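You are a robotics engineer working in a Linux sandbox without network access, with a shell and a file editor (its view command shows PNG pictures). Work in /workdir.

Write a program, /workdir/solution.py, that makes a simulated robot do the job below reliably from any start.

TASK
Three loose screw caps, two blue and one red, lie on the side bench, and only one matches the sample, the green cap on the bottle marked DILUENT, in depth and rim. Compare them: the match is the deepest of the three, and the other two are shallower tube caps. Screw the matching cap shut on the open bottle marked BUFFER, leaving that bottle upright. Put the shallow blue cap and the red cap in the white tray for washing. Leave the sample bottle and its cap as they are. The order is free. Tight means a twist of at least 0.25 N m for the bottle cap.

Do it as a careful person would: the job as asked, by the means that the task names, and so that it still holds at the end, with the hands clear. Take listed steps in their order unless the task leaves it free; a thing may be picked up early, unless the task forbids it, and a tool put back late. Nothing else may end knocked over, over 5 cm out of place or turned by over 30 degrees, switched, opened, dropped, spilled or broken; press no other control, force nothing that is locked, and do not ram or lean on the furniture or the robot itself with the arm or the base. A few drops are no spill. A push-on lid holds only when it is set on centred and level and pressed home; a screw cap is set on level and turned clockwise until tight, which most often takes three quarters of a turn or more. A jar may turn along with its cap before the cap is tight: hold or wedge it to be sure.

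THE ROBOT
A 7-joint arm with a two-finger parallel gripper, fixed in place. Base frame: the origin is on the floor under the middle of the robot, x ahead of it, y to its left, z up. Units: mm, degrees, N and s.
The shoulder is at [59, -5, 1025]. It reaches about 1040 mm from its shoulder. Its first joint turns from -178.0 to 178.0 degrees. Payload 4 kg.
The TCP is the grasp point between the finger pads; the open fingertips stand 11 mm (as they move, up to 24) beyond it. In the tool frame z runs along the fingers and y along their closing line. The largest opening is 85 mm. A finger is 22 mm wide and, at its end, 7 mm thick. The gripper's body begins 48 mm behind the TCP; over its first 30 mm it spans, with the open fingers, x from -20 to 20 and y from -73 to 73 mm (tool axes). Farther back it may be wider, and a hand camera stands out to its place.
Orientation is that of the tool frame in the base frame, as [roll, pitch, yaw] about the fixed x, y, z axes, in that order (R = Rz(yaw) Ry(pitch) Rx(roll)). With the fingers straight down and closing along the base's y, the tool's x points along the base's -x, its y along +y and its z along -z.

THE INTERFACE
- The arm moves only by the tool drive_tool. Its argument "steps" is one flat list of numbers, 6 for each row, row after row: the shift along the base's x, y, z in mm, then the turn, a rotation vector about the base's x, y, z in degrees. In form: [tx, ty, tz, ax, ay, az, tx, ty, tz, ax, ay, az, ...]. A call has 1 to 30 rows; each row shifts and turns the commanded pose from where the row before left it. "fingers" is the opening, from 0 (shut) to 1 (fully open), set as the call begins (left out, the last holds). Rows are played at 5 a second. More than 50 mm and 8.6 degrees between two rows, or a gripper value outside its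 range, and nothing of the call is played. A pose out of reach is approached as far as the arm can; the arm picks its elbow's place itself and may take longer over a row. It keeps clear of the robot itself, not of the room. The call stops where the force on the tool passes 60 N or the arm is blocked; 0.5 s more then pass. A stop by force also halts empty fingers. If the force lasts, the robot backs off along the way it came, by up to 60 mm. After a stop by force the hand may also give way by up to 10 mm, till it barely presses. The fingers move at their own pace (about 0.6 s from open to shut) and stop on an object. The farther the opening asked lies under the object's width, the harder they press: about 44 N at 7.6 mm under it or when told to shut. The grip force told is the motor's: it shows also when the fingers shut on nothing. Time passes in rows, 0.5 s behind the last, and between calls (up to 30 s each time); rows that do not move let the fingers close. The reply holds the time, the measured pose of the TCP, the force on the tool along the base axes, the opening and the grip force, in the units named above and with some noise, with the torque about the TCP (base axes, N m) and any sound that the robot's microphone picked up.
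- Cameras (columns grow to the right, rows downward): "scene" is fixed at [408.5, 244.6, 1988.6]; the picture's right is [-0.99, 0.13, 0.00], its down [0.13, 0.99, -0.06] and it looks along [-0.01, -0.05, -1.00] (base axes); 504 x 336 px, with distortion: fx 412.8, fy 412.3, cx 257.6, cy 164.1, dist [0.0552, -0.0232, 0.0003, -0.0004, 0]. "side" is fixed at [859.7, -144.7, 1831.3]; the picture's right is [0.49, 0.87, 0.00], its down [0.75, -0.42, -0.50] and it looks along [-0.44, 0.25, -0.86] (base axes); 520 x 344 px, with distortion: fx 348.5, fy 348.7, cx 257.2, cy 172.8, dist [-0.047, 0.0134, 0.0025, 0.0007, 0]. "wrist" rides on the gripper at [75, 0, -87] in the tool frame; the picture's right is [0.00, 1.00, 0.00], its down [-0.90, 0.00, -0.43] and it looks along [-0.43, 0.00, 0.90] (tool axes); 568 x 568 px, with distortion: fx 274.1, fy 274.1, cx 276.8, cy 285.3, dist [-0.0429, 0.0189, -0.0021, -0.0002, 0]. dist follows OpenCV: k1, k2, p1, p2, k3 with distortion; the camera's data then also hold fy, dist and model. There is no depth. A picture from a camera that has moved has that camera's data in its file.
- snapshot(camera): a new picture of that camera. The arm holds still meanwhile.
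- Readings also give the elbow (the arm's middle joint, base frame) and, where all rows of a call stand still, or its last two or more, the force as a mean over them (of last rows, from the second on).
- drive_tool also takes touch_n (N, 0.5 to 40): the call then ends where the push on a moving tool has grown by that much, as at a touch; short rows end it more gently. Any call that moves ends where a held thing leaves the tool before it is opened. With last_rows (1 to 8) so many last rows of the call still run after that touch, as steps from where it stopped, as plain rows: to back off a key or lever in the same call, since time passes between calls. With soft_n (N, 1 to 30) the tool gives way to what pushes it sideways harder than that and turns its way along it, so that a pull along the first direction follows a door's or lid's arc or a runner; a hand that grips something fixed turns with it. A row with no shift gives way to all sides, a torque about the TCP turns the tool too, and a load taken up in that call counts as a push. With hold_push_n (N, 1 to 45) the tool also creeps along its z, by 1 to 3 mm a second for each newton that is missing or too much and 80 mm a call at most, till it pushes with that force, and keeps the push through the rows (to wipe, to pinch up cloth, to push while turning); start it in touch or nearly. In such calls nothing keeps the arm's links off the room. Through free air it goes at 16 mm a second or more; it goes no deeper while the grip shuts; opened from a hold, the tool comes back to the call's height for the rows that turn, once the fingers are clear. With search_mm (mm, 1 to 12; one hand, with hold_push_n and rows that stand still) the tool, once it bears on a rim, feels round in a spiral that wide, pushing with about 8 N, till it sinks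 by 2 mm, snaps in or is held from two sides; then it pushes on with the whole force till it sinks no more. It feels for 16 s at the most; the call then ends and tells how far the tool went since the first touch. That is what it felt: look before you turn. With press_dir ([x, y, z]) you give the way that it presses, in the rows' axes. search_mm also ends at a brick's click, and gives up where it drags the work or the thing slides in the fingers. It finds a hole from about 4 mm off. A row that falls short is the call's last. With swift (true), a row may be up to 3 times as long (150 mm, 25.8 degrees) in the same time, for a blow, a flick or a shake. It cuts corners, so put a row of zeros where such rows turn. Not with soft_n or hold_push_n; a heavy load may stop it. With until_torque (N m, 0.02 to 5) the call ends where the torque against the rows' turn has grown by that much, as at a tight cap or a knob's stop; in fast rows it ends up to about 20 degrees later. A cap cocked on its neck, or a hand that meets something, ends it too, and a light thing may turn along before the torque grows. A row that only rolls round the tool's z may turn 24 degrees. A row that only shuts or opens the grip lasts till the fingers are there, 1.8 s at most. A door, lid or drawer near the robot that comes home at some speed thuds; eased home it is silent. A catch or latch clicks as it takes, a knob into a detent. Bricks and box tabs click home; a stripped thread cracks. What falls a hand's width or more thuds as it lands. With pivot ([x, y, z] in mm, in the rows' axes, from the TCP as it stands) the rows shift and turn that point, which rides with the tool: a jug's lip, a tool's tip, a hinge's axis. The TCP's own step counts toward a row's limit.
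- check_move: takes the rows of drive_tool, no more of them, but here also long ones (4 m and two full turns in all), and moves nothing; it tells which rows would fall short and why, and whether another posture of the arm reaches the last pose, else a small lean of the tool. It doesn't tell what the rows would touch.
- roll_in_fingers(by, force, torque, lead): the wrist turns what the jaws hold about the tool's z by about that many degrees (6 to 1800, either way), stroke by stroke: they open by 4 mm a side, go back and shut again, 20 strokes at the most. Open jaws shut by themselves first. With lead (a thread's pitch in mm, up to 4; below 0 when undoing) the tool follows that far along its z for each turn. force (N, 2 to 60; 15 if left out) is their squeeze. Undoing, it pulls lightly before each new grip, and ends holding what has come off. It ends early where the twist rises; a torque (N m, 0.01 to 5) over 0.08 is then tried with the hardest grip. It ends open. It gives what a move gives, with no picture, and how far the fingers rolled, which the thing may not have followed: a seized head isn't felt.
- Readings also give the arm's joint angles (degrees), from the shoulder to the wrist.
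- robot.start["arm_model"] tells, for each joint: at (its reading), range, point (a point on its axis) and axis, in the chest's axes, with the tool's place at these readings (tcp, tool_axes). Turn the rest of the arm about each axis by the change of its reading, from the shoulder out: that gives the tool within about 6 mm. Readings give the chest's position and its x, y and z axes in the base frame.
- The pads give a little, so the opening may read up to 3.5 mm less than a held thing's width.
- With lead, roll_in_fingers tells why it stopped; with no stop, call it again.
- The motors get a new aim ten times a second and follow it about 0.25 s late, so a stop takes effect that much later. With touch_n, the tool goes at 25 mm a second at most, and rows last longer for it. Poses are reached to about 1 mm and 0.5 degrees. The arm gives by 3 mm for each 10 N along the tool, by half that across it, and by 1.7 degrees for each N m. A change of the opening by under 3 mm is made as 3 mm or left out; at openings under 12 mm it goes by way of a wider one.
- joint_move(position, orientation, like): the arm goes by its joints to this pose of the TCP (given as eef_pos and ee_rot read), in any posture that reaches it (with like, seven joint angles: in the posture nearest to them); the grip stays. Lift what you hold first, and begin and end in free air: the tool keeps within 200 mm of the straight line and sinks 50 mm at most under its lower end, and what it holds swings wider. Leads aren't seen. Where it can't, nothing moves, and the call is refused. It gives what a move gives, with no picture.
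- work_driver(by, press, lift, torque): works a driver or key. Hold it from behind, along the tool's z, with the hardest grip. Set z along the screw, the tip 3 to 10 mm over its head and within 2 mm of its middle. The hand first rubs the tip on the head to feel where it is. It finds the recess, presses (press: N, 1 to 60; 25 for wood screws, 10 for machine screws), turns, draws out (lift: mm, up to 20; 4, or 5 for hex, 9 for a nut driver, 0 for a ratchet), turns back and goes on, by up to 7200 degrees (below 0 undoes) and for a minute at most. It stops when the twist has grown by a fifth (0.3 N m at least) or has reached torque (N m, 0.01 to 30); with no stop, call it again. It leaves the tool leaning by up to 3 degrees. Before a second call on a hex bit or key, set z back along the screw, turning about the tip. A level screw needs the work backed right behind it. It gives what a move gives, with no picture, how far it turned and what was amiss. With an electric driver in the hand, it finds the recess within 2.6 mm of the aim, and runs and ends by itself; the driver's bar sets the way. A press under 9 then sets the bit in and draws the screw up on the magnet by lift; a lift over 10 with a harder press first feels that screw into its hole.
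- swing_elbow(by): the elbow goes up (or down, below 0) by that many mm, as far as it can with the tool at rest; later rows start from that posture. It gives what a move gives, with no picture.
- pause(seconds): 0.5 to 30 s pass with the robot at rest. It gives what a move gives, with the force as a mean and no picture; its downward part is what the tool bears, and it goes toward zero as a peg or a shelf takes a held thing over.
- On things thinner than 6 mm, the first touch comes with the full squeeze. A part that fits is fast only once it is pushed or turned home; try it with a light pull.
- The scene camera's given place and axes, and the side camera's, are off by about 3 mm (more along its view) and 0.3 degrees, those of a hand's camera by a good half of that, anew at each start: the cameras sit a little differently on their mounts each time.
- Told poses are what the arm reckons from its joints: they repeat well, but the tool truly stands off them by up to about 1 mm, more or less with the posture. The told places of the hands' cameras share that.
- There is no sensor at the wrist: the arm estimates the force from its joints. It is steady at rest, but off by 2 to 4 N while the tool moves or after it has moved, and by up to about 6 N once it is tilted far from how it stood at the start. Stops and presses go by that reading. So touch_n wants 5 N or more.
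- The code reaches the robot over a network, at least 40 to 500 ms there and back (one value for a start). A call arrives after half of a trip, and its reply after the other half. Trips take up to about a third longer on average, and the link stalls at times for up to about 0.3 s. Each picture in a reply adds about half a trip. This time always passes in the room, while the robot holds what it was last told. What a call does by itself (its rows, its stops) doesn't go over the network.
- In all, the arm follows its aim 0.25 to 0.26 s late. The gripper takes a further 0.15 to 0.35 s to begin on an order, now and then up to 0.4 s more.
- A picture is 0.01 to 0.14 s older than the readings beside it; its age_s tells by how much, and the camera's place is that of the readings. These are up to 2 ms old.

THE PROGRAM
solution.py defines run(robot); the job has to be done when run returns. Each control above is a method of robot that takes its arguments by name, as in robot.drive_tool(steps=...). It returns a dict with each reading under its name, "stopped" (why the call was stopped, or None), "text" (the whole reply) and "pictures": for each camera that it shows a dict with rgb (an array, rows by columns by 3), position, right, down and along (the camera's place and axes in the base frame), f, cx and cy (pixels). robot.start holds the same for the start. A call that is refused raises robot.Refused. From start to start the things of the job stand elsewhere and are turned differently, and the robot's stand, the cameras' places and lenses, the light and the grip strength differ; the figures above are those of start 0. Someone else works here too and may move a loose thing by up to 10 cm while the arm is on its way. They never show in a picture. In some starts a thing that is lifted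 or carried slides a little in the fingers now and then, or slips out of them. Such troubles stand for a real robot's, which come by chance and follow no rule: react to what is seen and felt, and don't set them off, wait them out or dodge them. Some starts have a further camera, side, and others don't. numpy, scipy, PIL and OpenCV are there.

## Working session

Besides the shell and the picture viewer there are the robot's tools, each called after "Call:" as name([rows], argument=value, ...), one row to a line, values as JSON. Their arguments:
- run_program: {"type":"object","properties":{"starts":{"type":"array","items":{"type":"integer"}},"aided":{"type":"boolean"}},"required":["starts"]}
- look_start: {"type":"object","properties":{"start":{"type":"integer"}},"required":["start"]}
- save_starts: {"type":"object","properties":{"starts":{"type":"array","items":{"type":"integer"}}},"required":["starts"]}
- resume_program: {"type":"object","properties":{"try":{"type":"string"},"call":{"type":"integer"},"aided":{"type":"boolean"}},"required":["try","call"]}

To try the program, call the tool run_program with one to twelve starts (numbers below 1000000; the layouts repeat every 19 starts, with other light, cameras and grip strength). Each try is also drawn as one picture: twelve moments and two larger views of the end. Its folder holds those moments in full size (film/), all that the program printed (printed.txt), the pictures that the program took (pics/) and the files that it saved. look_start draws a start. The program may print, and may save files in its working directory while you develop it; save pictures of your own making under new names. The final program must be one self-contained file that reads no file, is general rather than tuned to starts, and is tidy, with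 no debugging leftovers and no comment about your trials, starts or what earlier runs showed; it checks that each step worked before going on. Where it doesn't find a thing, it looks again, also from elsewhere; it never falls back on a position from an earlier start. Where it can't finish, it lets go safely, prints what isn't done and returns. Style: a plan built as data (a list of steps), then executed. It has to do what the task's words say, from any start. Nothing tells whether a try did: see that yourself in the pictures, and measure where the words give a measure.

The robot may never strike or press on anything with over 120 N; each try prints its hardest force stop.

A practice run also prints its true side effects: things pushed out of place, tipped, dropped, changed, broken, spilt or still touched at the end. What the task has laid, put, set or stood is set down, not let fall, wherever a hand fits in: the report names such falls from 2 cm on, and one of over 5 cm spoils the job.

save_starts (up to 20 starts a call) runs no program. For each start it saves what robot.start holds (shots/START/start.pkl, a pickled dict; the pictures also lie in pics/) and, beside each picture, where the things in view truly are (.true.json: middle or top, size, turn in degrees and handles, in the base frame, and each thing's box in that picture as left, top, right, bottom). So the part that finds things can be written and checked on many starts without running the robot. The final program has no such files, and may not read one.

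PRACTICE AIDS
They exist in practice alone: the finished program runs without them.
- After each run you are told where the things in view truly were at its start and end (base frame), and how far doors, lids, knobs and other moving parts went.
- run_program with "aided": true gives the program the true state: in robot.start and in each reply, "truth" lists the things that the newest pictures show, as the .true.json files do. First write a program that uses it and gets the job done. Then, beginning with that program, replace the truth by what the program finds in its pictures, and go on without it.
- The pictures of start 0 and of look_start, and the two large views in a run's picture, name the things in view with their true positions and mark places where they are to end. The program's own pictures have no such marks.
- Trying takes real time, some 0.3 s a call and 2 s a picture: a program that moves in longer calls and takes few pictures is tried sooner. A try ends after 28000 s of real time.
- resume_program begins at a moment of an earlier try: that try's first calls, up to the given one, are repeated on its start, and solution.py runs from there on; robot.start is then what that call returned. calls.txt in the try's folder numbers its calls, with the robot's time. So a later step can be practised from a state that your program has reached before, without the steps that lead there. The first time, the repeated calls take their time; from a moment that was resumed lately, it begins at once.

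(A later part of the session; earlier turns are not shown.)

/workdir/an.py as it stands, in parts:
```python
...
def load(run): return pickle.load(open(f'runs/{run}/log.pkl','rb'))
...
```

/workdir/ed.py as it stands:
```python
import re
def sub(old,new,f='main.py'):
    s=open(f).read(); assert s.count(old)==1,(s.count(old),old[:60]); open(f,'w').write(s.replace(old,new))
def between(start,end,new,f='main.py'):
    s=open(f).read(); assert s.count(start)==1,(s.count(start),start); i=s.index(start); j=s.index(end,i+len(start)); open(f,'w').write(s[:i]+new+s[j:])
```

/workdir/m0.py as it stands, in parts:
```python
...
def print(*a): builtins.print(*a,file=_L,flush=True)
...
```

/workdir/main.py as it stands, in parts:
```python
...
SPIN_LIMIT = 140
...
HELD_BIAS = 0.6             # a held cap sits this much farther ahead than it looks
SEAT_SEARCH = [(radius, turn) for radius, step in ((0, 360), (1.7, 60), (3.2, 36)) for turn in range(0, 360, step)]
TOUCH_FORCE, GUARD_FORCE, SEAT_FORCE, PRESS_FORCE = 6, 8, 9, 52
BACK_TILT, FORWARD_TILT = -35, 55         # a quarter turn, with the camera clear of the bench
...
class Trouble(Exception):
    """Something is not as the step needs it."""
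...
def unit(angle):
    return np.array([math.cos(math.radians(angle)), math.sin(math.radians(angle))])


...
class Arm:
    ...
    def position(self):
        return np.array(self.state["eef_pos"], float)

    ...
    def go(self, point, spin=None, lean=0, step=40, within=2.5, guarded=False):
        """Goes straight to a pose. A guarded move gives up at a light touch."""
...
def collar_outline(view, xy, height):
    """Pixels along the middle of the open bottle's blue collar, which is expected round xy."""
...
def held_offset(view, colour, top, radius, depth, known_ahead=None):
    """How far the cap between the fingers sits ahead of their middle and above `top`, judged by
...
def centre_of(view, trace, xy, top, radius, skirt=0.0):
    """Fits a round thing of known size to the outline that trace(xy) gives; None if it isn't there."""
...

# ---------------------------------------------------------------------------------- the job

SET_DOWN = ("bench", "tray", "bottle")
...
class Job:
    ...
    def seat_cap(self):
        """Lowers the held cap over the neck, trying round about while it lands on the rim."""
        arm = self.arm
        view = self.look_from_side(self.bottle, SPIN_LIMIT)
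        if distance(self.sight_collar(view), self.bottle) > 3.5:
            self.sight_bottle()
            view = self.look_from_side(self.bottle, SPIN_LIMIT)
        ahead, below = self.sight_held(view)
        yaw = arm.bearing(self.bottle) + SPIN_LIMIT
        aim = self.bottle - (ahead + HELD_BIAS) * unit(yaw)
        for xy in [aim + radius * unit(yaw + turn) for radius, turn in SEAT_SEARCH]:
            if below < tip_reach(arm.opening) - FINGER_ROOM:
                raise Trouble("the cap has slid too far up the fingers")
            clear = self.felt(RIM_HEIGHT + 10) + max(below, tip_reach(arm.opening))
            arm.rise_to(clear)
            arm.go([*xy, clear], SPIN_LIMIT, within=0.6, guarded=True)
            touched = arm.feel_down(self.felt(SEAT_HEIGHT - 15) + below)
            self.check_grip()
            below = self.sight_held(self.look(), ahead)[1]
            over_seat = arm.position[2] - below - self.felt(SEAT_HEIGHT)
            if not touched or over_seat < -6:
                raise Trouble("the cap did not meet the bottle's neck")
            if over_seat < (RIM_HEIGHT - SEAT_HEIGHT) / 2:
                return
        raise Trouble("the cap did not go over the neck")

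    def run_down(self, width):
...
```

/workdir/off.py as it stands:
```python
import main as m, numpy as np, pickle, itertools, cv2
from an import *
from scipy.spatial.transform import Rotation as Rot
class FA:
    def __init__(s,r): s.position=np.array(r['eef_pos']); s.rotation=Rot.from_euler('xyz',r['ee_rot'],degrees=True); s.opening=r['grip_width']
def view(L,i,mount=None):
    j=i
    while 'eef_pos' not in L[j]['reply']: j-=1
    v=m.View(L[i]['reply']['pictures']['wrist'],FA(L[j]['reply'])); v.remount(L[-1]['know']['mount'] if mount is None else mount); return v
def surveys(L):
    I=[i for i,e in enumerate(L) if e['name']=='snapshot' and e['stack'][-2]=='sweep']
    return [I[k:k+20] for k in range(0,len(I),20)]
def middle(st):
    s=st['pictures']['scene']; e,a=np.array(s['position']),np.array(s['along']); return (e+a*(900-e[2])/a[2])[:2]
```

Call:
run_program(starts=[84,85,86,87,88,89,90,91])

```text
start 84: the program ran to its end; ended at 442 s after 222 calls; force stops 0; side effects: none; picture: runs/046_start84/film.png
truly, at the start (base frame, mm): buffer bottle middle [445.0, 270.0, 966.0], turned 5.0 degrees; tall tube cap middle [665.0, 43.0, 906.0], turned -135.0 degrees; reagent reservoir middle [331.0, 366.0, 921.0], turned 141.0 degrees; tall tube cap middle [665.0, 156.0, 906.0], turned -135.0 degrees; diluent bottle middle [815.0, 200.0, 966.0], turned -29.0 degrees; bottle cap middle [552.0, 184.0, 908.0], turned -135.0 degrees; stirrer plate heat dial middle [621.0, 289.0, 950.0], turned to 270.0 degrees (shut 270.0, open 0.0); stirrer plate stir dial middle [685.0, 225.0, 950.0], turned to 0.0 degrees (shut 0.0, open 180.0); tall tube middle [498.0, 477.0, 959.0], turned -135.0 degrees; bottle cap middle [815.0, 200.0,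 1028.0], turned -29.0 degrees; tall tube stand middle [460.0, 516.0, 925.0], turned -135.0 degrees; stirrer plate middle [753.0, 357.0, 950.0], turned -45.0 degrees
truly, at the end (base frame, mm): buffer bottle middle [449.0, 269.0, 966.0], turned -79.0 degrees; tall tube cap middle [349.0, 351.0, 910.0], turned 2.0 degrees; reagent reservoir middle [331.0, 366.0, 921.0], turned 141.0 degrees; tall tube cap middle [314.0, 380.0, 910.0], turned -39.0 degrees; diluent bottle middle [815.0, 200.0, 966.0], turned -29.0 degrees
truly, parts that move: stirrer plate heat dial turns from 270 (shut) to 0 (open) degrees: 270 at the start, 270 to 270 on the way, 270 at the end; stirrer plate stir dial turns from 0 (shut) to 180 (open) degrees: 0 at the start, 0 to 0 on the way, 0 at the end; bench cleaner bottle trigger turns from 0 (shut) to 20 (open) degrees: -0 at the start, -0 to -0 on the way, -0 at the end
The cap took a twist of about 0.36 N m.
Done.

start 85: the program ran to its end; ended at 388 s after 225 calls; force stops 0; side effects: none; picture: runs/046_start85/film.png
truly, at the start (base frame, mm): buffer bottle middle [442.0, 292.0, 966.0], turned 4.0 degrees; tall tube cap middle [559.0, -64.0, 906.0], turned -135.0 degrees; reagent reservoir middle [283.0, 249.0, 921.0], turned 32.0 degrees; tall tube cap middle [559.0, 50.0, 906.0], turned -135.0 degrees; diluent bottle middle [707.0, 31.0, 966.0], turned -125.0 degrees; bottle cap middle [445.0, 78.0, 908.0], turned -135.0 degrees; stirrer plate stir dial middle [579.0, 119.0, 950.0], turned to 0.0 degrees (shut 0.0, open 180.0); stirrer plate heat dial middle [515.0, 183.0, 950.0], turned to 270.0 degrees (shut 270.0, open 0.0); bottle cap middle [707.0, 31.0, 1028.0], turned -125.0 degrees
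truly, at the end (base frame, mm): buffer bottle middle [441.0, 292.0, 966.0], turned -81.0 degrees; tall tube cap middle [264.0, 235.0, 910.0], turned -95.0 degrees; reagent reservoir middle [283.0, 249.0, 921.0], turned 32.0 degrees; tall tube cap middle [303.0, 260.0, 910.0], turned -150.0 degrees; diluent bottle middle [707.0, 31.0, 966.0], turned -125.0 degrees; bottle cap middle [707.0, 31.0, 1028.0], turned -125.0 degrees; stirrer plate stir dial middle [579.0, 119.0, 950.0], turned to 0.0 degrees (shut 0.0, open 180.0)
truly, parts that move: stirrer plate stir dial turns from 0 (shut) to 180 (open) degrees: 0 at the start, 0 to 0 on the way, 0 at the end; stirrer plate heat dial turns from 270 (shut) to 0 (open) degrees: 270 at the start, 270 to 270 on the way, 270 at the end; bench cleaner bottle trigger turns from 0 (shut) to 20 (open) degrees: -0 at the start, -0 to -0 on the way, -0 at the end; lab balance tare button slides from 0 (shut) to 2 (open) mm: -0 at the start, -0 to -0 on the way, -0 at the end
The cap took a twist of about 0.32 N m.
Done.

start 86: the program ran to its end; ended at 366 s after 223 calls; force stops 0; side effects: none; picture: runs/046_start86/film.png
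truly, at the start (base frame, mm): buffer bottle middle [353.0, 400.0, 966.0], turned 82.0 degrees; tall tube cap middle [453.0, 42.0, 906.0], turned -135.0 degrees; reagent reservoir middle [145.0, 340.0, 921.0], turned 54.0 degrees; tall tube cap middle [453.0, 156.0, 906.0], turned -135.0 degrees; diluent bottle middle [639.0, 37.0, 966.0], turned -68.0 degrees; stirrer plate heat dial middle [409.0, 289.0, 950.0], turned to 270.0 degrees (shut 270.0, open 0.0); bottle cap middle [339.0, 184.0, 908.0], turned -135.0 degrees; stirrer plate stir dial middle [473.0, 225.0, 950.0], turned to 0.0 degrees (shut 0.0, open 180.0); tall tube middle [286.0, 477.0, 959.0], turned -135.0 degrees; stirrer plate middle [541.0, 357.0, 950.0], turned -45.0 degrees; tall tube stand middle [247.0, 516.0, 925.0], turned -135.0 degrees; tall tube middle [209.0, 555.0, 959.0], turned -135.0 degrees; bottle cap middle [639.0, 37.0, 1028.0], turned -68.0 degrees
truly, at the end (base frame, mm): buffer bottle middle [357.0, 397.0, 966.0], turned -2.0 degrees; tall tube cap middle [131.0, 321.0, 910.0], turned -78.0 degrees; reagent reservoir middle [145.0, 340.0, 921.0], turned 53.0 degrees; tall tube cap middle [161.0, 358.0, 910.0], turned -126.0 degrees; diluent bottle middle [639.0, 37.0, 966.0], turned -68.0 degrees; bottle cap middle [639.0, 37.0, 1028.0], turned -68.0 degrees; lab balance tare button middle [821.0, -84.0, 961.0], slid to -0.0 (shut 0.0, open 2.0); lab balance side door middle [935.0, -29.0, 1092.0], slid to 0.0 (shut 0.0, open 108.0); rack record card middle [778.0, -283.0, 900.0], turned -43.0 degrees; balance pan middle [864.0, 43.0, 993.0], turned -45.0 degrees
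truly, parts that move: stirrer plate heat dial turns from 270 (shut) to 0 (open) degrees: 270 at the start, 270 to 270 on the way, 270 at the end; stirrer plate stir dial turns from 0 (shut) to 180 (open) degrees: 0 at the start, 0 to 0 on the way, 0 at the end; lab balance tare button slides from 0 (shut) to 2 (open) mm: -0 at the start, -0 to -0 on the way, -0 at the end; lab balance side door slides from 0 (shut) to 108 (open) mm: 0 at the start, 0 to 0 on the way, 0 at the end; bench cleaner bottle trigger turns from 0 (shut) to 20 (open) degrees: -0 at the start, -0 to -0 on the way, -0 at the end
The cap took a twist of about 0.37 N m.
Done.

start 87: the program ran to its end; ended at 404 s after 235 calls; force stops 0; side effects: none; picture: runs/046_start87/film.png
truly, at the start (base frame, mm): buffer bottle middle [305.0, 296.0, 966.0], turned -56.0 degrees; tall tube cap middle [629.0, 78.0, 906.0], turned -135.0 degrees; reagent reservoir middle [421.0, 352.0, 921.0], turned -31.0 degrees; tall tube cap middle [629.0, 191.0, 906.0], turned -135.0 degrees; diluent bottle middle [876.0, 309.0, 966.0], turned 134.0 degrees; bottle cap middle [516.0, 219.0, 908.0], turned -135.0 degrees; stirrer plate stir dial middle [649.0, 261.0, 950.0], turned to 0.0 degrees (shut 0.0, open 180.0); stirrer plate heat dial middle [586.0, 324.0, 950.0], turned to 270.0 degrees (shut 270.0, open 0.0)
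truly, at the end (base frame, mm): buffer bottle middle [306.0, 294.0, 966.0], turned -141.0 degrees; tall tube cap middle [401.0, 364.0, 910.0], turned -174.0 degrees; reagent reservoir middle [421.0, 352.0, 921.0], turned -31.0 degrees; tall tube cap middle [442.0, 337.0, 910.0], turned 124.0 degrees; diluent bottle middle [876.0, 309.0, 966.0], turned 134.0 degrees; stirrer plate stir dial middle [649.0, 261.0, 950.0], turned to 0.0 degrees (shut 0.0, open 180.0)
truly, parts that move: stirrer plate stir dial turns from 0 (shut) to 180 (open) degrees: 0 at the start, 0 to 0 on the way, 0 at the end; stirrer plate heat dial turns from 270 (shut) to 0 (open) degrees: 270 at the start, 270 to 270 on the way, 270 at the end; bench cleaner bottle trigger turns from 0 (shut) to 20 (open) degrees: -0 at the start, -0 to -0 on the way, -0 at the end
The cap took a twist of about 0.37 N m.
Done.

start 88: the program ran to its end; ended at 715 s after 412 calls; force stops 0; side effects: none; picture: runs/046_start88/film.png
truly, at the start (base frame, mm): buffer bottle middle [350.0, 275.0, 966.0], turned 174.0 degrees; tall tube cap middle [559.0, 78.0, 906.0], turned -135.0 degrees; reagent reservoir middle [231.0, 408.0, 921.0], turned -89.0 degrees; tall tube cap middle [559.0, 191.0, 906.0], turned -135.0 degrees; diluent bottle middle [808.0, 344.0, 966.0], turned -143.0 degrees; bottle cap middle [445.0, 219.0, 908.0], turned -135.0 degrees; stirrer plate stir dial middle [579.0, 261.0, 950.0], turned to 0.0 degrees (shut 0.0, open 180.0); stirrer plate heat dial middle [515.0, 324.0, 950.0], turned to 270.0 degrees (shut 270.0, open 0.0)
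truly, at the end (base frame, mm): buffer bottle middle [351.0, 270.0, 966.0], turned 90.0 degrees; tall tube cap middle [232.0, 430.0, 910.0], turned -53.0 degrees; reagent reservoir middle [231.0, 408.0, 921.0], turned -90.0 degrees; tall tube cap middle [234.0, 384.0, 910.0], turned 41.0 degrees; diluent bottle middle [808.0, 344.0, 966.0], turned -143.0 degrees
truly, parts that move: stirrer plate stir dial turns from 0 (shut) to 180 (open) degrees: 0 at the start, 0 to 0 on the way, 0 at the end; stirrer plate heat dial turns from 270 (shut) to 0 (open) degrees: 270 at the start, 270 to 270 on the way, 270 at the end; lab balance tare button slides from 0 (shut) to 2 (open) mm: -0 at the start, -0 to -0 on the way, -0 at the end; bench cleaner bottle trigger turns from 0 (shut) to 20 (open) degrees: -0 at the start, -0 to -0 on the way, -0 at the end
Trying to screw the matching cap on the bottle: the cap did not go over the neck.
The cap took a twist of about 0.30 N m.
Done.

start 89: the program ran to its end; ended at 436 s after 230 calls; force stops 0; side effects: none; picture: runs/046_start89/film.png
truly, at the start (base frame, mm): buffer bottle middle [476.0, 393.0, 966.0], turned -22.0 degrees; tall tube cap middle [594.0, 43.0, 906.0], turned -135.0 degrees; reagent reservoir middle [358.0, 323.0, 921.0], turned 133.0 degrees; tall tube cap middle [594.0, 156.0, 906.0], turned -135.0 degrees; diluent bottle middle [891.0, 200.0, 966.0], turned 73.0 degrees; sponge middle [155.0, 509.0, 916.0]; tall tube middle [350.0, 555.0, 959.0], turned -135.0 degrees; bench cleaner bottle trigger middle [220.0, 714.0, 1080.0], turned to -0.0 degrees (shut 0.0, open 20.0); tall tube middle [428.0, 477.0, 959.0], turned -135.0 degrees; bench cleaner bottle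 middle [233.0, 686.0, 1012.0], turned -65.0 degrees; tall tube stand middle [389.0, 516.0, 925.0], turned -135.0 degrees; bench cloth middle [7.0, 683.0, 901.0], its own corners [[3.0, 826.0, 901.0], [-133.0, 684.0, 901.0], [10.0, 546.0, 901.0], [146.0, 689.0, 901.0]], 100% lying open
truly, at the end (base frame, mm): buffer bottle middle [478.0, 392.0, 966.0], turned -107.0 degrees; tall tube cap middle [374.0, 306.0, 910.0], turned -6.0 degrees; reagent reservoir middle [359.0, 323.0, 921.0], turned 133.0 degrees; tall tube cap middle [342.0, 340.0, 910.0], turned 91.0 degrees; diluent bottle middle [891.0, 200.0, 966.0], turned 73.0 degrees
truly, parts that move: bench cleaner bottle trigger turns from 0 (shut) to 20 (open) degrees: -0 at the start, -0 to -0 on the way, -0 at the end; stirrer plate heat dial turns from 270 (shut) to 0 (open) degrees: 270 at the start, 270 to 270 on the way, 270 at the end; stirrer plate stir dial turns from 0 (shut) to 180 (open) degrees: 0 at the start, 0 to 0 on the way, 0 at the end; lab balance tare button slides from 0 (shut) to 2 (open) mm: -0 at the start, -0 to -0 on the way, -0 at the end
The cap took a twist of about 0.37 N m.
Done.

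start 90: the program ran to its end; ended at 385 s after 218 calls; force stops 0; side effects: none; picture: runs/046_start90/film.png
truly, at the start (base frame, mm): buffer bottle middle [308.0, 178.0, 966.0], turned -120.0 degrees; tall tube cap middle [523.0, 43.0, 906.0], turned -135.0 degrees; reagent reservoir middle [261.0, 332.0, 921.0], turned 76.0 degrees; tall tube cap middle [523.0, 156.0, 906.0], turned -135.0 degrees; diluent bottle middle [826.0, 234.0, 966.0], turned 179.0 degrees; bottle cap middle [410.0, 184.0, 908.0], turned -135.0 degrees; stirrer plate stir dial middle [543.0, 225.0, 950.0], turned to 0.0 degrees (shut 0.0, open 180.0); stirrer plate heat dial middle [480.0, 289.0, 950.0], turned to 270.0 degrees (shut 270.0, open 0.0); stirrer plate middle [611.0, 357.0, 950.0], turned -45.0 degrees; tall tube middle [357.0, 477.0, 959.0], turned -135.0 degrees
truly, at the end (base frame, mm): buffer bottle middle [308.0, 179.0, 966.0], turned 156.0 degrees; tall tube cap middle [256.0, 309.0, 910.0], turned -64.0 degrees; reagent reservoir middle [261.0, 332.0, 921.0], turned 76.0 degrees; tall tube cap middle [267.0, 354.0, 910.0], turned -105.0 degrees; diluent bottle middle [826.0, 234.0, 966.0], turned 179.0 degrees; lab balance tare button middle [892.0, -84.0, 961.0], slid to -0.0 (shut 0.0, open 2.0); stirrer plate stir dial middle [543.0, 225.0, 950.0], turned to 0.0 degrees (shut 0.0, open 180.0); balance pan middle [934.0, 44.0, 993.0], turned -45.0 degrees; lab balance side door middle [1005.0, -29.0, 1092.0], slid to 0.0 (shut 0.0, open 108.0); bottle cap middle [308.0, 179.0, 1029.0], turned 5.0 degrees
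truly, parts that move: stirrer plate stir dial turns from 0 (shut) to 180 (open) degrees: 0 at the start, 0 to 0 on the way, 0 at the end; stirrer plate heat dial turns from 270 (shut) to 0 (open) degrees: 270 at the start, 270 to 270 on the way, 270 at the end; lab balance tare button slides from 0 (shut) to 2 (open) mm: -0 at the start, -0 to -0 on the way, -0 at the end; lab balance side door slides from 0 (shut) to 108 (open) mm: 0 at the start, 0 to 0 on the way, 0 at the end; bench cleaner bottle trigger turns from 0 (shut) to 20 (open) degrees: -0 at the start, -0 to -0 on the way, -0 at the end
The cap took a twist of about 0.36 N m.
Done.

start 91: the program ran to its end; ended at 556 s after 285 calls; force stops 0; side effects: none; picture: runs/046_start91/film.png
truly, at the start (base frame, mm): buffer bottle middle [529.0, 356.0, 966.0], turned 105.0 degrees; tall tube cap middle [594.0, -28.0, 906.0], turned -135.0 degrees; reagent reservoir middle [372.0, 294.0, 921.0], turned 120.0 degrees; tall tube cap middle [594.0, 85.0, 906.0], turned -135.0 degrees; diluent bottle middle [693.0, -97.0, 966.0], turned 31.0 degrees; sponge middle [155.0, 438.0, 916.0]; tall tube middle [350.0, 484.0, 959.0], turned -135.0 degrees; tall tube middle [428.0, 407.0, 959.0], turned -135.0 degrees; tall tube stand middle [389.0, 446.0, 925.0], turned -135.0 degrees; bench cleaner bottle middle [233.0, 615.0, 1012.0], turned -65.0 degrees; stirrer plate heat dial middle [550.0, 218.0, 950.0], turned to 270.0 degrees (shut 270.0, open 0.0); bottle cap middle [481.0, 113.0, 908.0], turned -135.0 degrees; conical flask middle [537.0, 509.0, 972.0], turned -45.0 degrees
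truly, at the end (base frame, mm): buffer bottle middle [530.0, 353.0, 966.0], turned 20.0 degrees; tall tube cap middle [383.0, 273.0, 910.0], turned 40.0 degrees; reagent reservoir middle [372.0, 294.0, 921.0], turned 120.0 degrees; tall tube cap middle [359.0, 314.0, 910.0], turned -93.0 degrees; diluent bottle middle [693.0, -97.0, 966.0], turned 31.0 degrees; bottle cap middle [693.0, -97.0, 1028.0], turned 31.0 degrees
truly, parts that move: stirrer plate heat dial turns from 270 (shut) to 0 (open) degrees: 270 at the start, 270 to 270 on the way, 270 at the end; stirrer plate stir dial turns from 0 (shut) to 180 (open) degrees: 0 at the start, 0 to 0 on the way, 0 at the end; bench cleaner bottle trigger turns from 0 (shut) to 20 (open) degrees: -0 at the start, -0 to -0 on the way, -0 at the end; lab balance tare button slides from 0 (shut) to 2 (open) mm: -0 at the start, -0 to -0 on the way, -0 at the end
Trying to put the shallow cap in the tray: what was held has left the fingers.
The cap took a twist of about 0.34 N m.
Done.
```

```bash
cd /workdir && python3 - <<'E'
from off import *
s,L=load('046_start88')
ims=[]
for i,e in enumerate(L):
    if e['name']=='snapshot' and 'seat_cap' in e['stack']:
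        k=e['know']; v=view(L,i,k['mount']); top=v.position[2]-k['grip']+16-k['felt']
        col=m.centre_of(v,lambda at:m.collar_outline(v,at,k['bench']+117),k['bottle'],k['bench']+117,15.65)
        print(i,e['stack'][-2],v.position,np.round(k['bottle'],1),'held',m.held_offset(v,'blue',top,17,16),'collar',None if col is None else col.round(1),round(k['bench'],1),round(k['felt'],1),round(k['grip'],1),L[i-1]['reply']['grip_width'])
        ims.append(cv2.resize(v.rgb[200:400,180:380,::-1],None,fx=1.7,fy=1.7))
cv2.imwrite('v/seat.png',np.hstack([ims[0],ims[1],ims[-2],ims[-1]]))
E
```

```text
118 look_from_side [ 401.9  279.  1084.7] [350.2 275.1] held (-0.75, 0.25) collar [350.4 274.7] 900.6 -0.9 25.8 34.1
124 seat_cap [ 350.6  275.1 1058.4] [350.2 275.1] held (-1.0, 0.25) collar None 900.6 -0.9 25.8 34.1
130 seat_cap [ 348.5  274.9 1058.5] [350.2 275.1] held (-1.0, 0.0) collar None 900.6 -0.9 25.8 34.1
137 seat_cap [ 349.7  273.9 1058.5] [350.2 275.1] held (-1.0, 0.0) collar None 900.6 -0.9 25.8 34.1
144 seat_cap [ 351.4  274.2 1058.4] [350.2 275.1] held (-0.75, 0.25) collar None 900.6 -0.9 25.8 34.1
149 seat_cap [ 351.9  275.5 1058.4] [350.2 275.1] held (-1.0, 0.25) collar None 900.6 -0.9 25.8 34.1
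160 seat_cap [ 349.8  276.7 1058.6] [350.2 275.1] held (-1.0, 0.25) collar None 900.6 -0.9 25.8 34.1
171 seat_cap [ 348.1  276.4 1058.6] [350.2 275.1] held (-1.0, 0.0) collar None 900.6 -0.9 25.8 34.1
176 seat_cap [ 346.4  275.6 1058.5] [350.2 275.1] held (-1.0, 0.0) collar None 900.6 -0.9 25.8 34.1
185 seat_cap [ 347.6  273.  1058.5] [350.2 275.1] held (-0.75, 0.25) collar None 900.6 -0.9 25.8 34.1
192 seat_cap [ 349.7  272.7 1058.6] [350.2 275.1] held (-1.0, -0.5) collar None 900.6 -0.9 25.8 34.1
198 seat_cap [ 350.9  272.9 1058.3] [350.2 275.1] held (-1.0, 0.25) collar None 900.6 -0.9 25.8 34.1
207 seat_cap [ 352.9  273.8 1058.6] [350.2 275.1] held (-0.75, 0.0) collar None 900.6 -0.9 25.8 34.1
213 seat_cap [ 352.9  275.7 1058.5] [350.2 275.1] held (-1.25, -0.25) collar None 900.6 -0.9 25.8 34.1
218 seat_cap [ 352.6  277.2 1058.7] [350.2 275.1] held (-1.0, 0.0) collar None 900.6 -0.9 25.8 34.1
229 seat_cap [ 351.2  277.9 1058.4] [350.2 275.1] held (-1.0, 0.0) collar None 900.6 -0.9 25.8 34.1
240 seat_cap [ 349.4  278.1 1058.4] [350.2 275.1] held (-1.0, 0.5) collar None 900.6 -0.9 25.8 34.1
247 seat_cap [ 347.7  277.4 1058.7] [350.2 275.1] held (-0.75, 0.5) collar None 900.6 -0.9 25.8 34.1
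313 look_from_side [ 401.   276.6 1084.8] [350.3 275.3] held (-1.25, 0.75) collar [350.5 274.9] 900.6 -0.9 25.9 34.1
318 seat_cap [ 349.1  276.1 1040.2] [350.3 275.3] held (-1.5, 9.0) collar None 900.6 -0.9 25.9 33.7
```

View /workdir/v/seat.png

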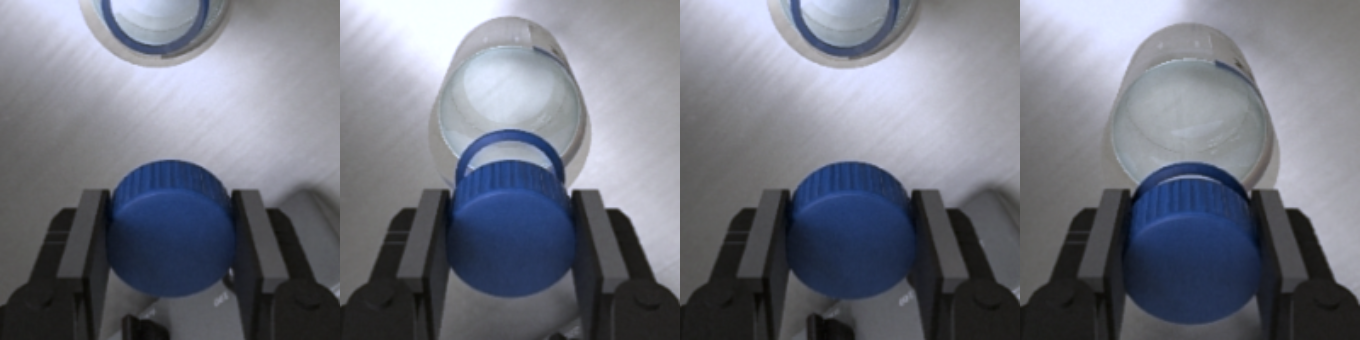

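```bash
cd /workdir && python3 - <<'E'
from ed import *
sub('''SEAT_SEARCH = [(radius, turn) for radius, step in ((0, 360), (1.7, 60), (3.2, 36)) for turn in range(0, 360, step)]
''','''NECK_PLAY = 1.0             # a cap goes over the neck from this far off its axis
''')
sub('''# ---------------------------------------------------------------------------------- the job
''','''def likeliest_offset(misses):
    """Where to try next for a neck that is expected at zero, given where it has been missed."""
    offsets = np.dstack(np.mgrid[-5:5.1:0.25, -5:5.1:0.25])
    chance = (1 + (offsets ** 2).sum(2) / 6) ** -4
    for miss in misses:
        chance *= np.clip(np.linalg.norm(offsets - miss, axis=2) / NECK_PLAY, 0.3, 1) ** 4
    return offsets.reshape(-1, 2)[cv2.GaussianBlur(chance, (0, 0), 2.5).argmax()]


# ---------------------------------------------------------------------------------- the job
''')
sub('''        aim = self.bottle - (ahead + HELD_BIAS) * unit(yaw)
        for xy in [aim + radius * unit(yaw + turn) for radius, turn in SEAT_SEARCH]:
''','''        aim, misses = self.bottle - (ahead + HELD_BIAS) * unit(yaw), []
        while len(misses) < 20:
''')
sub("arm.go([*xy, clear], SPIN_LIMIT, within=0.6, guarded=True)","arm.go([*aim + likeliest_offset(misses), clear], SPIN_LIMIT, within=0.6, guarded=True)")
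sub('''                return
        raise Trouble("the cap did not go over the neck")''','''                return
            misses.append(arm.position[:2] - aim)
        raise Trouble("the cap did not go over the neck")''')
E
python3 - <<'E'
import main as m, numpy as np
rng=np.random.default_rng(0)
M=[]
for k in range(12): M.append(m.likeliest_offset(M))
print(np.array(M).tolist())
for play in (0.8,1.0,1.2):
  for sd in (0.8,1.5):
    N=[]
    for _ in range(400):
        t=rng.normal(0,sd,2); M=[]
        while len(M)<20:
            p=m.likeliest_offset(M)+rng.normal(0,0.35,2)
            if np.linalg.norm(p-t)<play: break
            M.append(p)
        N.append(len(M)+1)
    print(play,sd,np.mean(N).round(1),np.mean(np.array(N)>20))
E
```

```text
[[0.0, 0.0], [-1.0, 0.0], [1.0, 0.0], [0.0, 1.25], [0.0, -1.25], [-1.25, -1.25], [1.25, 1.25], [-1.25, 1.25], [1.25, -1.25], [-2.25, 0.0], [2.25, 0.0], [0.0, -2.25]]
0.8 0.8 3.8 0.005
0.8 1.5 9.0 0.1675
1.0 0.8 2.7 0.0
1.0 1.5 7.7 0.1125
1.2 0.8 2.2 0.005
1.2 1.5 6.7 0.0775
```

```bash
cd /workdir && wc -l main.py && sed -n 1,420p main.py
```

```text
1275 main.py
"""Screw the deepest of three loose caps on the BUFFER bottle and put the other two in the tray.

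Everything is found with the wrist camera and looked at again just before it is touched.
The job is the list PLAN at the end of the file. Units: mm, degrees, N, N m.
"""
import contextlib
import itertools
import math
from dataclasses import dataclass
from typing import Callable

import cv2
import numpy as np
from scipy.optimize import least_squares
from scipy.spatial.transform import Rotation

# Sizes of the things. Heights count from the bench top.
USUAL_BENCH_HEIGHT = 900.0
TUBE_CAP_DEPTH, BOTTLE_CAP_DEPTH = 12.0, 16.0
TUBE_CAP_RADIUS, BOTTLE_CAP_RADIUS = 18.0, 17.0
BOTTLE_RADIUS, SHOULDER_HEIGHT = 31.0, 108.0
COLLAR_RADIUS, COLLAR_HEIGHT = 15.65, 117.0
RIM_HEIGHT, SEAT_HEIGHT, CAPPED_HEIGHT = 133.0, 124.0, 136.5
THREAD_PITCH = 4.0
TRAY_LENGTH, TRAY_WIDTH, TRAY_HEIGHT, TRAY_FLOOR = 125.0, 83.0, 42.0, 4.0

# The hand and the arm.
FULL_OPENING = 85.0
PALM_DEPTH, PAD_DEPTH = 48.0, 15.0       # the palm behind the TCP, the end of the pads beyond it
UPRIGHT_REACH = 610.0       # out to here the hand can stand upright over the bottle
CAP_REACH = 820.0           # out to here it can take a cap off the bench
SPIN_LIMIT = 140
LAST_BEARING = 70           # farther left, the raised forearm would meet the head on the robot's mast
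FREE_BEARING = 52           # up to here it is clear of that head in any posture

# How the job is done.
TRAVEL_HEIGHT = 185.0
CAP_OPENING = 52.0
FINGER_ROOM = 13.0          # how far the fingertips may stand below the cap as it is set on
HELD_BIAS = 0.6             # a held cap sits this much farther ahead than it looks
NECK_PLAY = 1.0             # a cap goes over the neck from this far off its axis
TOUCH_FORCE, GUARD_FORCE, SEAT_FORCE, PRESS_FORCE = 6, 8, 9, 52
BACK_TILT, FORWARD_TILT = -35, 55         # a quarter turn, with the camera clear of the bench
STROKE = 72
TIGHT_TWIST = 0.25
TRIES = 4


class Trouble(Exception):
    """Something is not as the step needs it."""


def wrap(angle):
    return (angle + 180) % 360 - 180


def unit(angle):
    return np.array([math.cos(math.radians(angle)), math.sin(math.radians(angle))])


def distance(a, b):
    return float(np.linalg.norm(np.asarray(a)[:2] - np.asarray(b)[:2]))


def tip_reach(opening):
    """How far the fingertips stand beyond the TCP."""
    return float(np.interp(opening, [0, 35, 50, 70, 85], [24, 23, 21, 16.5, 11]))


# ---------------------------------------------------------------------------------- the arm

class Arm:
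    """Moves the hand. A pose is a position, a spin about the fingers' axis (0 with the camera on
    the far side) and a lean of the fingers away from the robot, which lengthens the reach."""

    def __init__(self, robot):
        self.robot = robot
        self.state = robot.start
        model = robot.start["arm_model"]
        joints = np.array(model["point"]) + robot.start["chest position"]
        self.foot = joints[0, :2]
        self.shoulder_height = joints[1, 2]
        self.upper_arm = np.linalg.norm(joints[3] - joints[1])
        self.forearm = np.linalg.norm(joints[5] - joints[3])
        self.hand = np.linalg.norm(np.array(model["tcp"]) - model["point"][5])
        self.wrist_limit = model["range"][5][1]

    @property
    def position(self):
        return np.array(self.state["eef_pos"], float)

    @property
    def rotation(self):
        return Rotation.from_euler("xyz", self.state["ee_rot"], degrees=True)

    @property
    def opening(self):
        return self.state["grip_width"]

    def radius(self, point):
        return distance(point, self.foot)

    def bearing(self, point):
        return math.degrees(math.atan2(point[1] - self.foot[1], point[0] - self.foot[0]))

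    def orientation(self, point, spin, lean):
        upward = Rotation.from_euler("ZYZ", [self.bearing(point), -lean, spin], degrees=True)
        return upward * Rotation.from_euler("x", 180, degrees=True)

    def spin_and_lean(self):
        facing = Rotation.from_euler("z", -self.bearing(self.position), degrees=True)
        axes = (facing * self.rotation).as_matrix()
        lean = math.degrees(math.atan2(axes[0, 2], -axes[2, 2]))
        front = Rotation.from_euler("y", lean, degrees=True).apply(axes[:, 0])
        last_joint = self.state["joint angles"][6]
        return last_joint + wrap(math.degrees(math.atan2(front[1], front[0])) - last_joint), lean

    def bends(self, point, lean, heading=0):
        """Shoulder, elbow and wrist angles with the fingers leaning toward a heading (0: away from
        the robot), or None where that is out of reach."""
        upright, leaning = unit(lean)
        fingers = np.array([*leaning * unit(heading), -upright])
        *level, up = [self.radius(point), 0, point[2] - self.shoulder_height] - self.hand * fingers
        out, a, b = math.hypot(*level), self.upper_arm, self.forearm
        cosine = (out ** 2 + up ** 2 - a ** 2 - b ** 2) / (2 * a * b)
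        if not -0.8 < cosine < 0.95:
            return None
        elbow = math.acos(cosine)
        shoulder = math.atan2(out, up) - math.atan2(b * math.sin(elbow), a + b * cosine)
        forearm = [*np.array(level) / out * math.sin(shoulder + elbow), math.cos(shoulder + elbow)]
        angles = np.degrees([shoulder, elbow, math.acos(np.clip(fingers @ forearm, -1, 1))]).tolist()
        return angles if angles[2] < self.wrist_limit - 3 else None

    def least_lean(self, point, at_least=0):
        for lean in range(max(0, round(at_least)), 60):
            if self.bends(point, lean):
                return lean
        raise Trouble("a place is out of reach")

    def drive(self, rows, **options):
        """Plays up to 30 rows; tells whether the call was stopped."""
        self.state = self.robot.drive_tool(steps=[float(v) for row in rows for v in row], **options)
        return bool(self.state["stopped"])

    def set_opening(self, opening):
        self.drive([[0] * 6], fingers=opening / FULL_OPENING)

    def untwist(self, point, spin, lean):
        """Goes by the joints to a pose, with the whole arm in one upright plane, if there is a way."""
        lean = self.least_lean(point, lean)
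        shoulder, elbow, wrist = self.bends(point, lean)
        with contextlib.suppress(self.robot.Refused):
            self.state = self.robot.joint_move(
                position=[float(v) for v in point],
                orientation=self.orientation(point, spin, lean).as_euler("xyz", degrees=True).tolist(),
                like=[self.bearing(point), shoulder, 0, elbow, 0, wrist, float(spin)])

    def rows_to(self, goal, spin, lean, step):
        start, (first_spin, first_lean) = self.position, self.spin_and_lean()
        turn = abs(spin - first_spin + wrap(self.bearing(goal) - self.bearing(start))) + abs(lean - first_lean)
        count = max(1, math.ceil(np.linalg.norm(goal - start) / step), math.ceil(turn / 7))
        while True:
            rows, before = [], self.rotation
            for share in np.arange(1, count + 1) / count:
                point = start + share * (goal - start)
                tilt = first_lean + share * (lean - first_lean)
                if not self.bends(point, tilt):
                    tilt = self.least_lean(point, tilt)
                after = self.orientation(point, first_spin + share * (spin - first_spin), tilt)
                rows.append([*(goal - start) / count, *(after * before.inv()).as_rotvec(degrees=True)])
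                before = after
            if max(np.linalg.norm(row[3:]) for row in rows) < 8.3 or count > 120:
                return rows
            count += 2

    def go(self, point, spin=None, lean=0, step=40, within=2.5, guarded=False):
        """Goes straight to a pose. A guarded move gives up at a light touch."""
        point = np.array(point, float)
        spin = self.spin_and_lean()[0] if spin is None else spin
        lean = self.least_lean(point, lean)
        options = {"touch_n": GUARD_FORCE} if guarded else {}
        for _ in range(7):
            before, opening = self.position, self.opening
            in_free_air = before[2] > USUAL_BENCH_HEIGHT + TRAVEL_HEIGHT - 10 and self.bearing(before) < FREE_BEARING
            if in_free_air and abs(self.state["joint angles"][2]) > 45:
                self.untwist(before, *self.spin_and_lean())
            stopped = self.drive(self.rows_to(point, spin, lean, step)[:30], **options)
            if opening - self.opening > 8:
                raise Trouble("what was held has left the fingers")
            if stopped and not (guarded and np.linalg.norm(self.position - before) > 2):
                raise Trouble(f"a move was {self.state['stopped']}")
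            off = np.linalg.norm(self.position - point)
            askew = math.degrees((self.rotation.inv() * self.orientation(point, spin, lean)).magnitude())
            if off < within and askew < 1:
                return
        if off > 2.5 or askew > 1.5:
            raise Trouble("a move fell short")

    def rise_to(self, height):
        if self.position[2] < height - 3:
            spin, lean = self.spin_and_lean()
            self.go([*self.position[:2], height], spin, lean if lean > 2 else 0)

    def rock(self, pads, tilt):
        """Brings the pads to a point, tilting the hand about the closing line; above 0 the camera rises."""
        to_pads = self.rotation.apply([0, 0, PAD_DEPTH])
        turn = tilt - math.degrees(math.asin(self.rotation.apply([1, 0, 0])[2]))
        count = max(3, math.ceil(abs(turn) / 5))
        row = np.array([*(pads - self.position - to_pads), *self.rotation.apply([0, turn, 0])]) / count
        if self.drive([row] * count, pivot=to_pads.tolist()):
            raise Trouble(f"a tilt was {self.state['stopped']}")

    def feel_down(self, lowest):
        """Sinks slowly, at most to a height; tells whether something bears the hand."""
        touched_at = None
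        for _ in range(8):
            rows = min(30, int(self.position[2] - lowest))
            if rows < 1:
                break
            if self.drive([[0, 0, -1, 0, 0, 0]] * rows, touch_n=TOUCH_FORCE):
                if touched_at is not None and touched_at - self.position[2] < 1.5:
                    return True
                touched_at = self.position[2]
        return False

    def press_rows(self, force, turn=0.0):
        """A short move toward pushing down with a force, turning meanwhile. It gives way sideways
        and takes out the tilt that pushing gives the hand."""
        felt = np.array(self.state["ft_force"])
        sink = np.clip(0.45 * (force - felt[2]), -10, 10) * (0.5 if turn else 1)
        aside = 0.12 * felt[:2] * (felt[2] > 20)
        level = np.degrees(np.cross(self.rotation.apply([0, 0, 1]), [0, 0, -1]))
        if self.drive([np.array([*aside, -sink, *level[:2], turn]) / 3] * 3, pivot=[0, 0, PALM_DEPTH]):
            raise Trouble("a push was stopped")

    def push(self, force):
        for _ in range(8):
            if abs(self.state["ft_force"][2] - force) < 2.5:
                return
            self.press_rows(force)

    def twist(self, force=None):
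        """Turns the hand clockwise by one stroke, pushing if told; returns the mean opposing torque."""
        torques = []
        for _ in range(STROKE // 9):
            self.press_rows(force or self.state["ft_force"][2], turn=-9)
            torques.append(self.state["moment"][2])
        return float(np.mean(torques[2:]))


# ---------------------------------------------------------------------------------- pictures

GLARE_TINT = 1.15           # up to this ratio between its channels, a pixel counts as grey


class View:
    """An undistorted, white-balanced wrist picture with the hand masked out."""

    def __init__(self, picture, arm):
        self.matrix = np.array([[picture["f"], 0, picture["cx"]],
                                [0, picture.get("fy", picture["f"]), picture["cy"]], [0, 0, 1.0]])
        self.told = (np.array(picture["position"], float),
                     np.array([picture["right"], picture["down"], picture["along"]], float))
        self.eye, self.axes = self.told
        self.position, self.rotation = arm.position, arm.rotation
        raw, lens = np.asarray(picture["rgb"]), np.array(picture.get("dist", [0] * 5), float)
        rgb = cv2.undistort(raw, self.matrix, lens).astype(np.float32)
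        valid = cv2.undistort(np.full(raw.shape[:2], 255, np.uint8), self.matrix, lens) > 250
        valid &= self.past_hand(valid.shape, arm.opening)
        valid[[0, -1]] = valid[:, [0, -1]] = False
        self.mask = valid.astype(np.uint8)

        tones = rgb[valid][::7]
        tones = tones[(tones.min(1) > 40) & (tones.max(1) < 235)]
        gain = np.median(tones[:, 1:2] / tones, axis=0) if len(tones) else np.ones(3)
        self.rgb = np.minimum(rgb * gain / gain.min() + 0.5, 255).astype(np.uint8)

    @property
    def valid(self):
        return self.mask.astype(np.float32)

    @property
    def light(self):
        return np.log(sum(cv2.split(self.rgb.astype(np.float32))) / 3 + 20)

    def colour(self, name):
        """How strongly each pixel shows a colour."""
        red, green, blue = cv2.split(self.rgb.astype(np.float32))
        if name == "blue":
            return np.minimum(blue - GLARE_TINT * red, 2.2 * (blue - green))
        if name == "red":
            return red - GLARE_TINT * green - 1.2 * np.maximum(green - blue, 0)
        return green - GLARE_TINT * np.maximum(red, blue)

    def past_hand(self, shape, opening):
        """The pixels above the fingers and between them."""
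        def pixel(*point):
            return self.project(self.position + self.rotation.apply(point))

        tip = tip_reach(opening)
        row, column = np.indices(shape)
        between = (column > pixel(-11, -opening / 2, tip)[0] + 2) & (column < pixel(-11, opening / 2, tip)[0] - 2)
        return (row < pixel(11, 0, tip)[1] - 5) | (between & (row < pixel(20, 0, -PALM_DEPTH)[1] - 8))

    def remount(self, mount):
        """Corrects the camera's place by a shift and a rotation vector in the tool's axes."""
        eye, axes = self.told
        self.eye = eye + self.rotation.apply(mount[:3])
        self.axes = Rotation.from_rotvec(self.rotation.apply(mount[3:6]), degrees=True).apply(axes)

    def project(self, points):
        seen = (np.asarray(points, float) - self.eye) @ self.axes.T @ self.matrix.T
        return seen[..., :2] / seen[..., 2:]

    def faces(self, points):
        return ((points - self.eye) @ self.axes[2]).min() > 20

    def hit(self, pixels, height):
        """Where the pixels' rays meet a level plane."""
        rays = np.column_stack([pixels, np.ones(len(pixels))]) @ np.linalg.inv(self.matrix).T @ self.axes
        return self.eye[:2] + rays[:, :2] * (height - self.eye[2]) / rays[:, 2:]

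    def plan(self, image, grid, height):
        """The image laid out on a grid in a level plane."""
        place = np.array([[grid.cell, 0, grid.corner[0] - self.eye[0]],
                          [0, grid.cell, grid.corner[1] - self.eye[1]], [0, 0, height - self.eye[2]]])
        return cv2.warpPerspective(image, self.matrix @ self.axes @ place, grid.shape,
                                   flags=cv2.INTER_LINEAR | cv2.WARP_INVERSE_MAP)

    def spokes(self, colour, xy, height, radii):
        """Pixels and colour values along the unhidden spokes round a point."""
        directions = np.array([unit(a) for a in range(0, 360, 6)])
        flat = xy + directions[:, None] * radii[:, None]
        points = np.dstack([flat, np.full(flat.shape[:2], height)])
        if not self.faces(points):
            return []
        pixels = self.project(points).astype(np.float32)
        clear = cv2.remap(self.valid, pixels, None, cv2.INTER_LINEAR).min(1) > 0.99
        return zip(pixels[clear], cv2.remap(self.colour(colour), pixels, None, cv2.INTER_LINEAR)[clear])


class Grid:
    """A square of cells on the bench."""

    def __init__(self, middle, half, cell):
        self.corner, self.cell = np.asarray(middle)[:2] - half, cell
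        self.shape = (int(2 * half / cell),) * 2

    def zeros(self):
        return np.zeros(self.shape, np.float32)

    def xy(self, column_and_row):
        return self.corner + self.cell * np.asarray(column_and_row)


def masked_blur(image, mask, sigma):
    return cv2.GaussianBlur(image * mask, (0, 0), sigma) / (cv2.GaussianBlur(mask, (0, 0), sigma) + 1e-6)


# Round patterns: the least colour that counts, and bands of (inner radius, outer radius, weight).
DISC = 14, [(0, 14, 1), (24, 31, -1.5)]
RING = 12, [(0, 9, -0.7), (14.3, 16.9, 1), (22, 26, -0.7)]


def find_spots(views, colour, pattern, heights, middle, half, count=1, least_score=0.12, known=()):
    """Places (xy, height) where the views agree on a coloured pattern, best first. Each one known
    or found is wiped from the pictures, so that it isn't found again at another height."""
    grid, (threshold, bands) = Grid(middle, half, 2.5), pattern
    size = int(bands[-1][1] / grid.cell) + 1
    radii = np.hypot(*np.mgrid[-size:size + 1, -size:size + 1]) * grid.cell
    bands = [((radii >= inner) & (radii <= outer), weight) for inner, outer, weight in bands]
    kernel = sum(weight * band / band.sum() for band, weight in bands).astype(np.float32)
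    masks = [np.clip((view.colour(colour) - threshold) / threshold, 0, 1) for view in views]

    def scores_at(height):
        score = grid.zeros()
        for view, mask in zip(views, masks):
            seen = cv2.erode(view.plan(view.mask, grid, height), np.ones((15, 15)), borderValue=0)
            fit = cv2.dilate(cv2.filter2D(view.plan(mask, grid, height), -1, kernel), np.ones((3, 3)))
            score += seen * np.maximum(fit - 0.45, -0.08)
        return 0.85 * cv2.GaussianBlur(score, (0, 0), 0.8) + 0.15 * cv2.GaussianBlur(score, (0, 0), 3)

    def wipe(xy, height):
        outline = np.array([[*xy + 25 * unit(angle), height + up] for angle in range(0, 360, 30) for up in (-14, 8)])
        for view, mask in zip(views, masks):
            if view.faces(outline):
                cv2.fillConvexPoly(mask, cv2.convexHull(view.project(outline).astype(np.int32)), 0)

    for spot in known:
        wipe(*spot)
    spots = []
    while len(spots) < count:
        scores = np.array([scores_at(height) for height in heights])
        level, row, column = np.unravel_index(scores.argmax(), scores.shape)
        if scores[level, row, column] < least_score:
            break
        spots.append((grid.xy((column, row)), heights[level]))
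        wipe(*spots[-1])
    return spots


def spot_near(views, cap):
    """Where the views show a cap near its known place, or None."""
    spots = find_spots(views, cap.colour, DISC, [cap.top - 2], cap.xy, 50, least_score=0.06)
    return spots[0][0] if spots and distance(spots[0][0], cap.xy) < 15 else None


def cap_outline(view, colour, xy, height):
    """Pixels where the colour of a cap that is expected at xy has fallen halfway."""
    radii, outline = np.arange(4, 36, 0.25), []
    for pixels, values in view.spokes(colour, xy, height, radii):
        inner = np.median(values[:20])
        faded = np.flatnonzero(values < 0.4 * inner)
        if inner < 18 or not len(faded) or not 24 <= faded[0] <= len(radii) - 10:
            continue
        edge = faded[0]
        half = (np.median(values[edge - 18:edge - 6]) + values[edge:edge + 16].min()) / 2
        last = np.flatnonzero(values[:edge + 8] >= half)[-1]
        if last < edge + 7:
            share = (values[last] - half) / (values[last] - values[last + 1])
```

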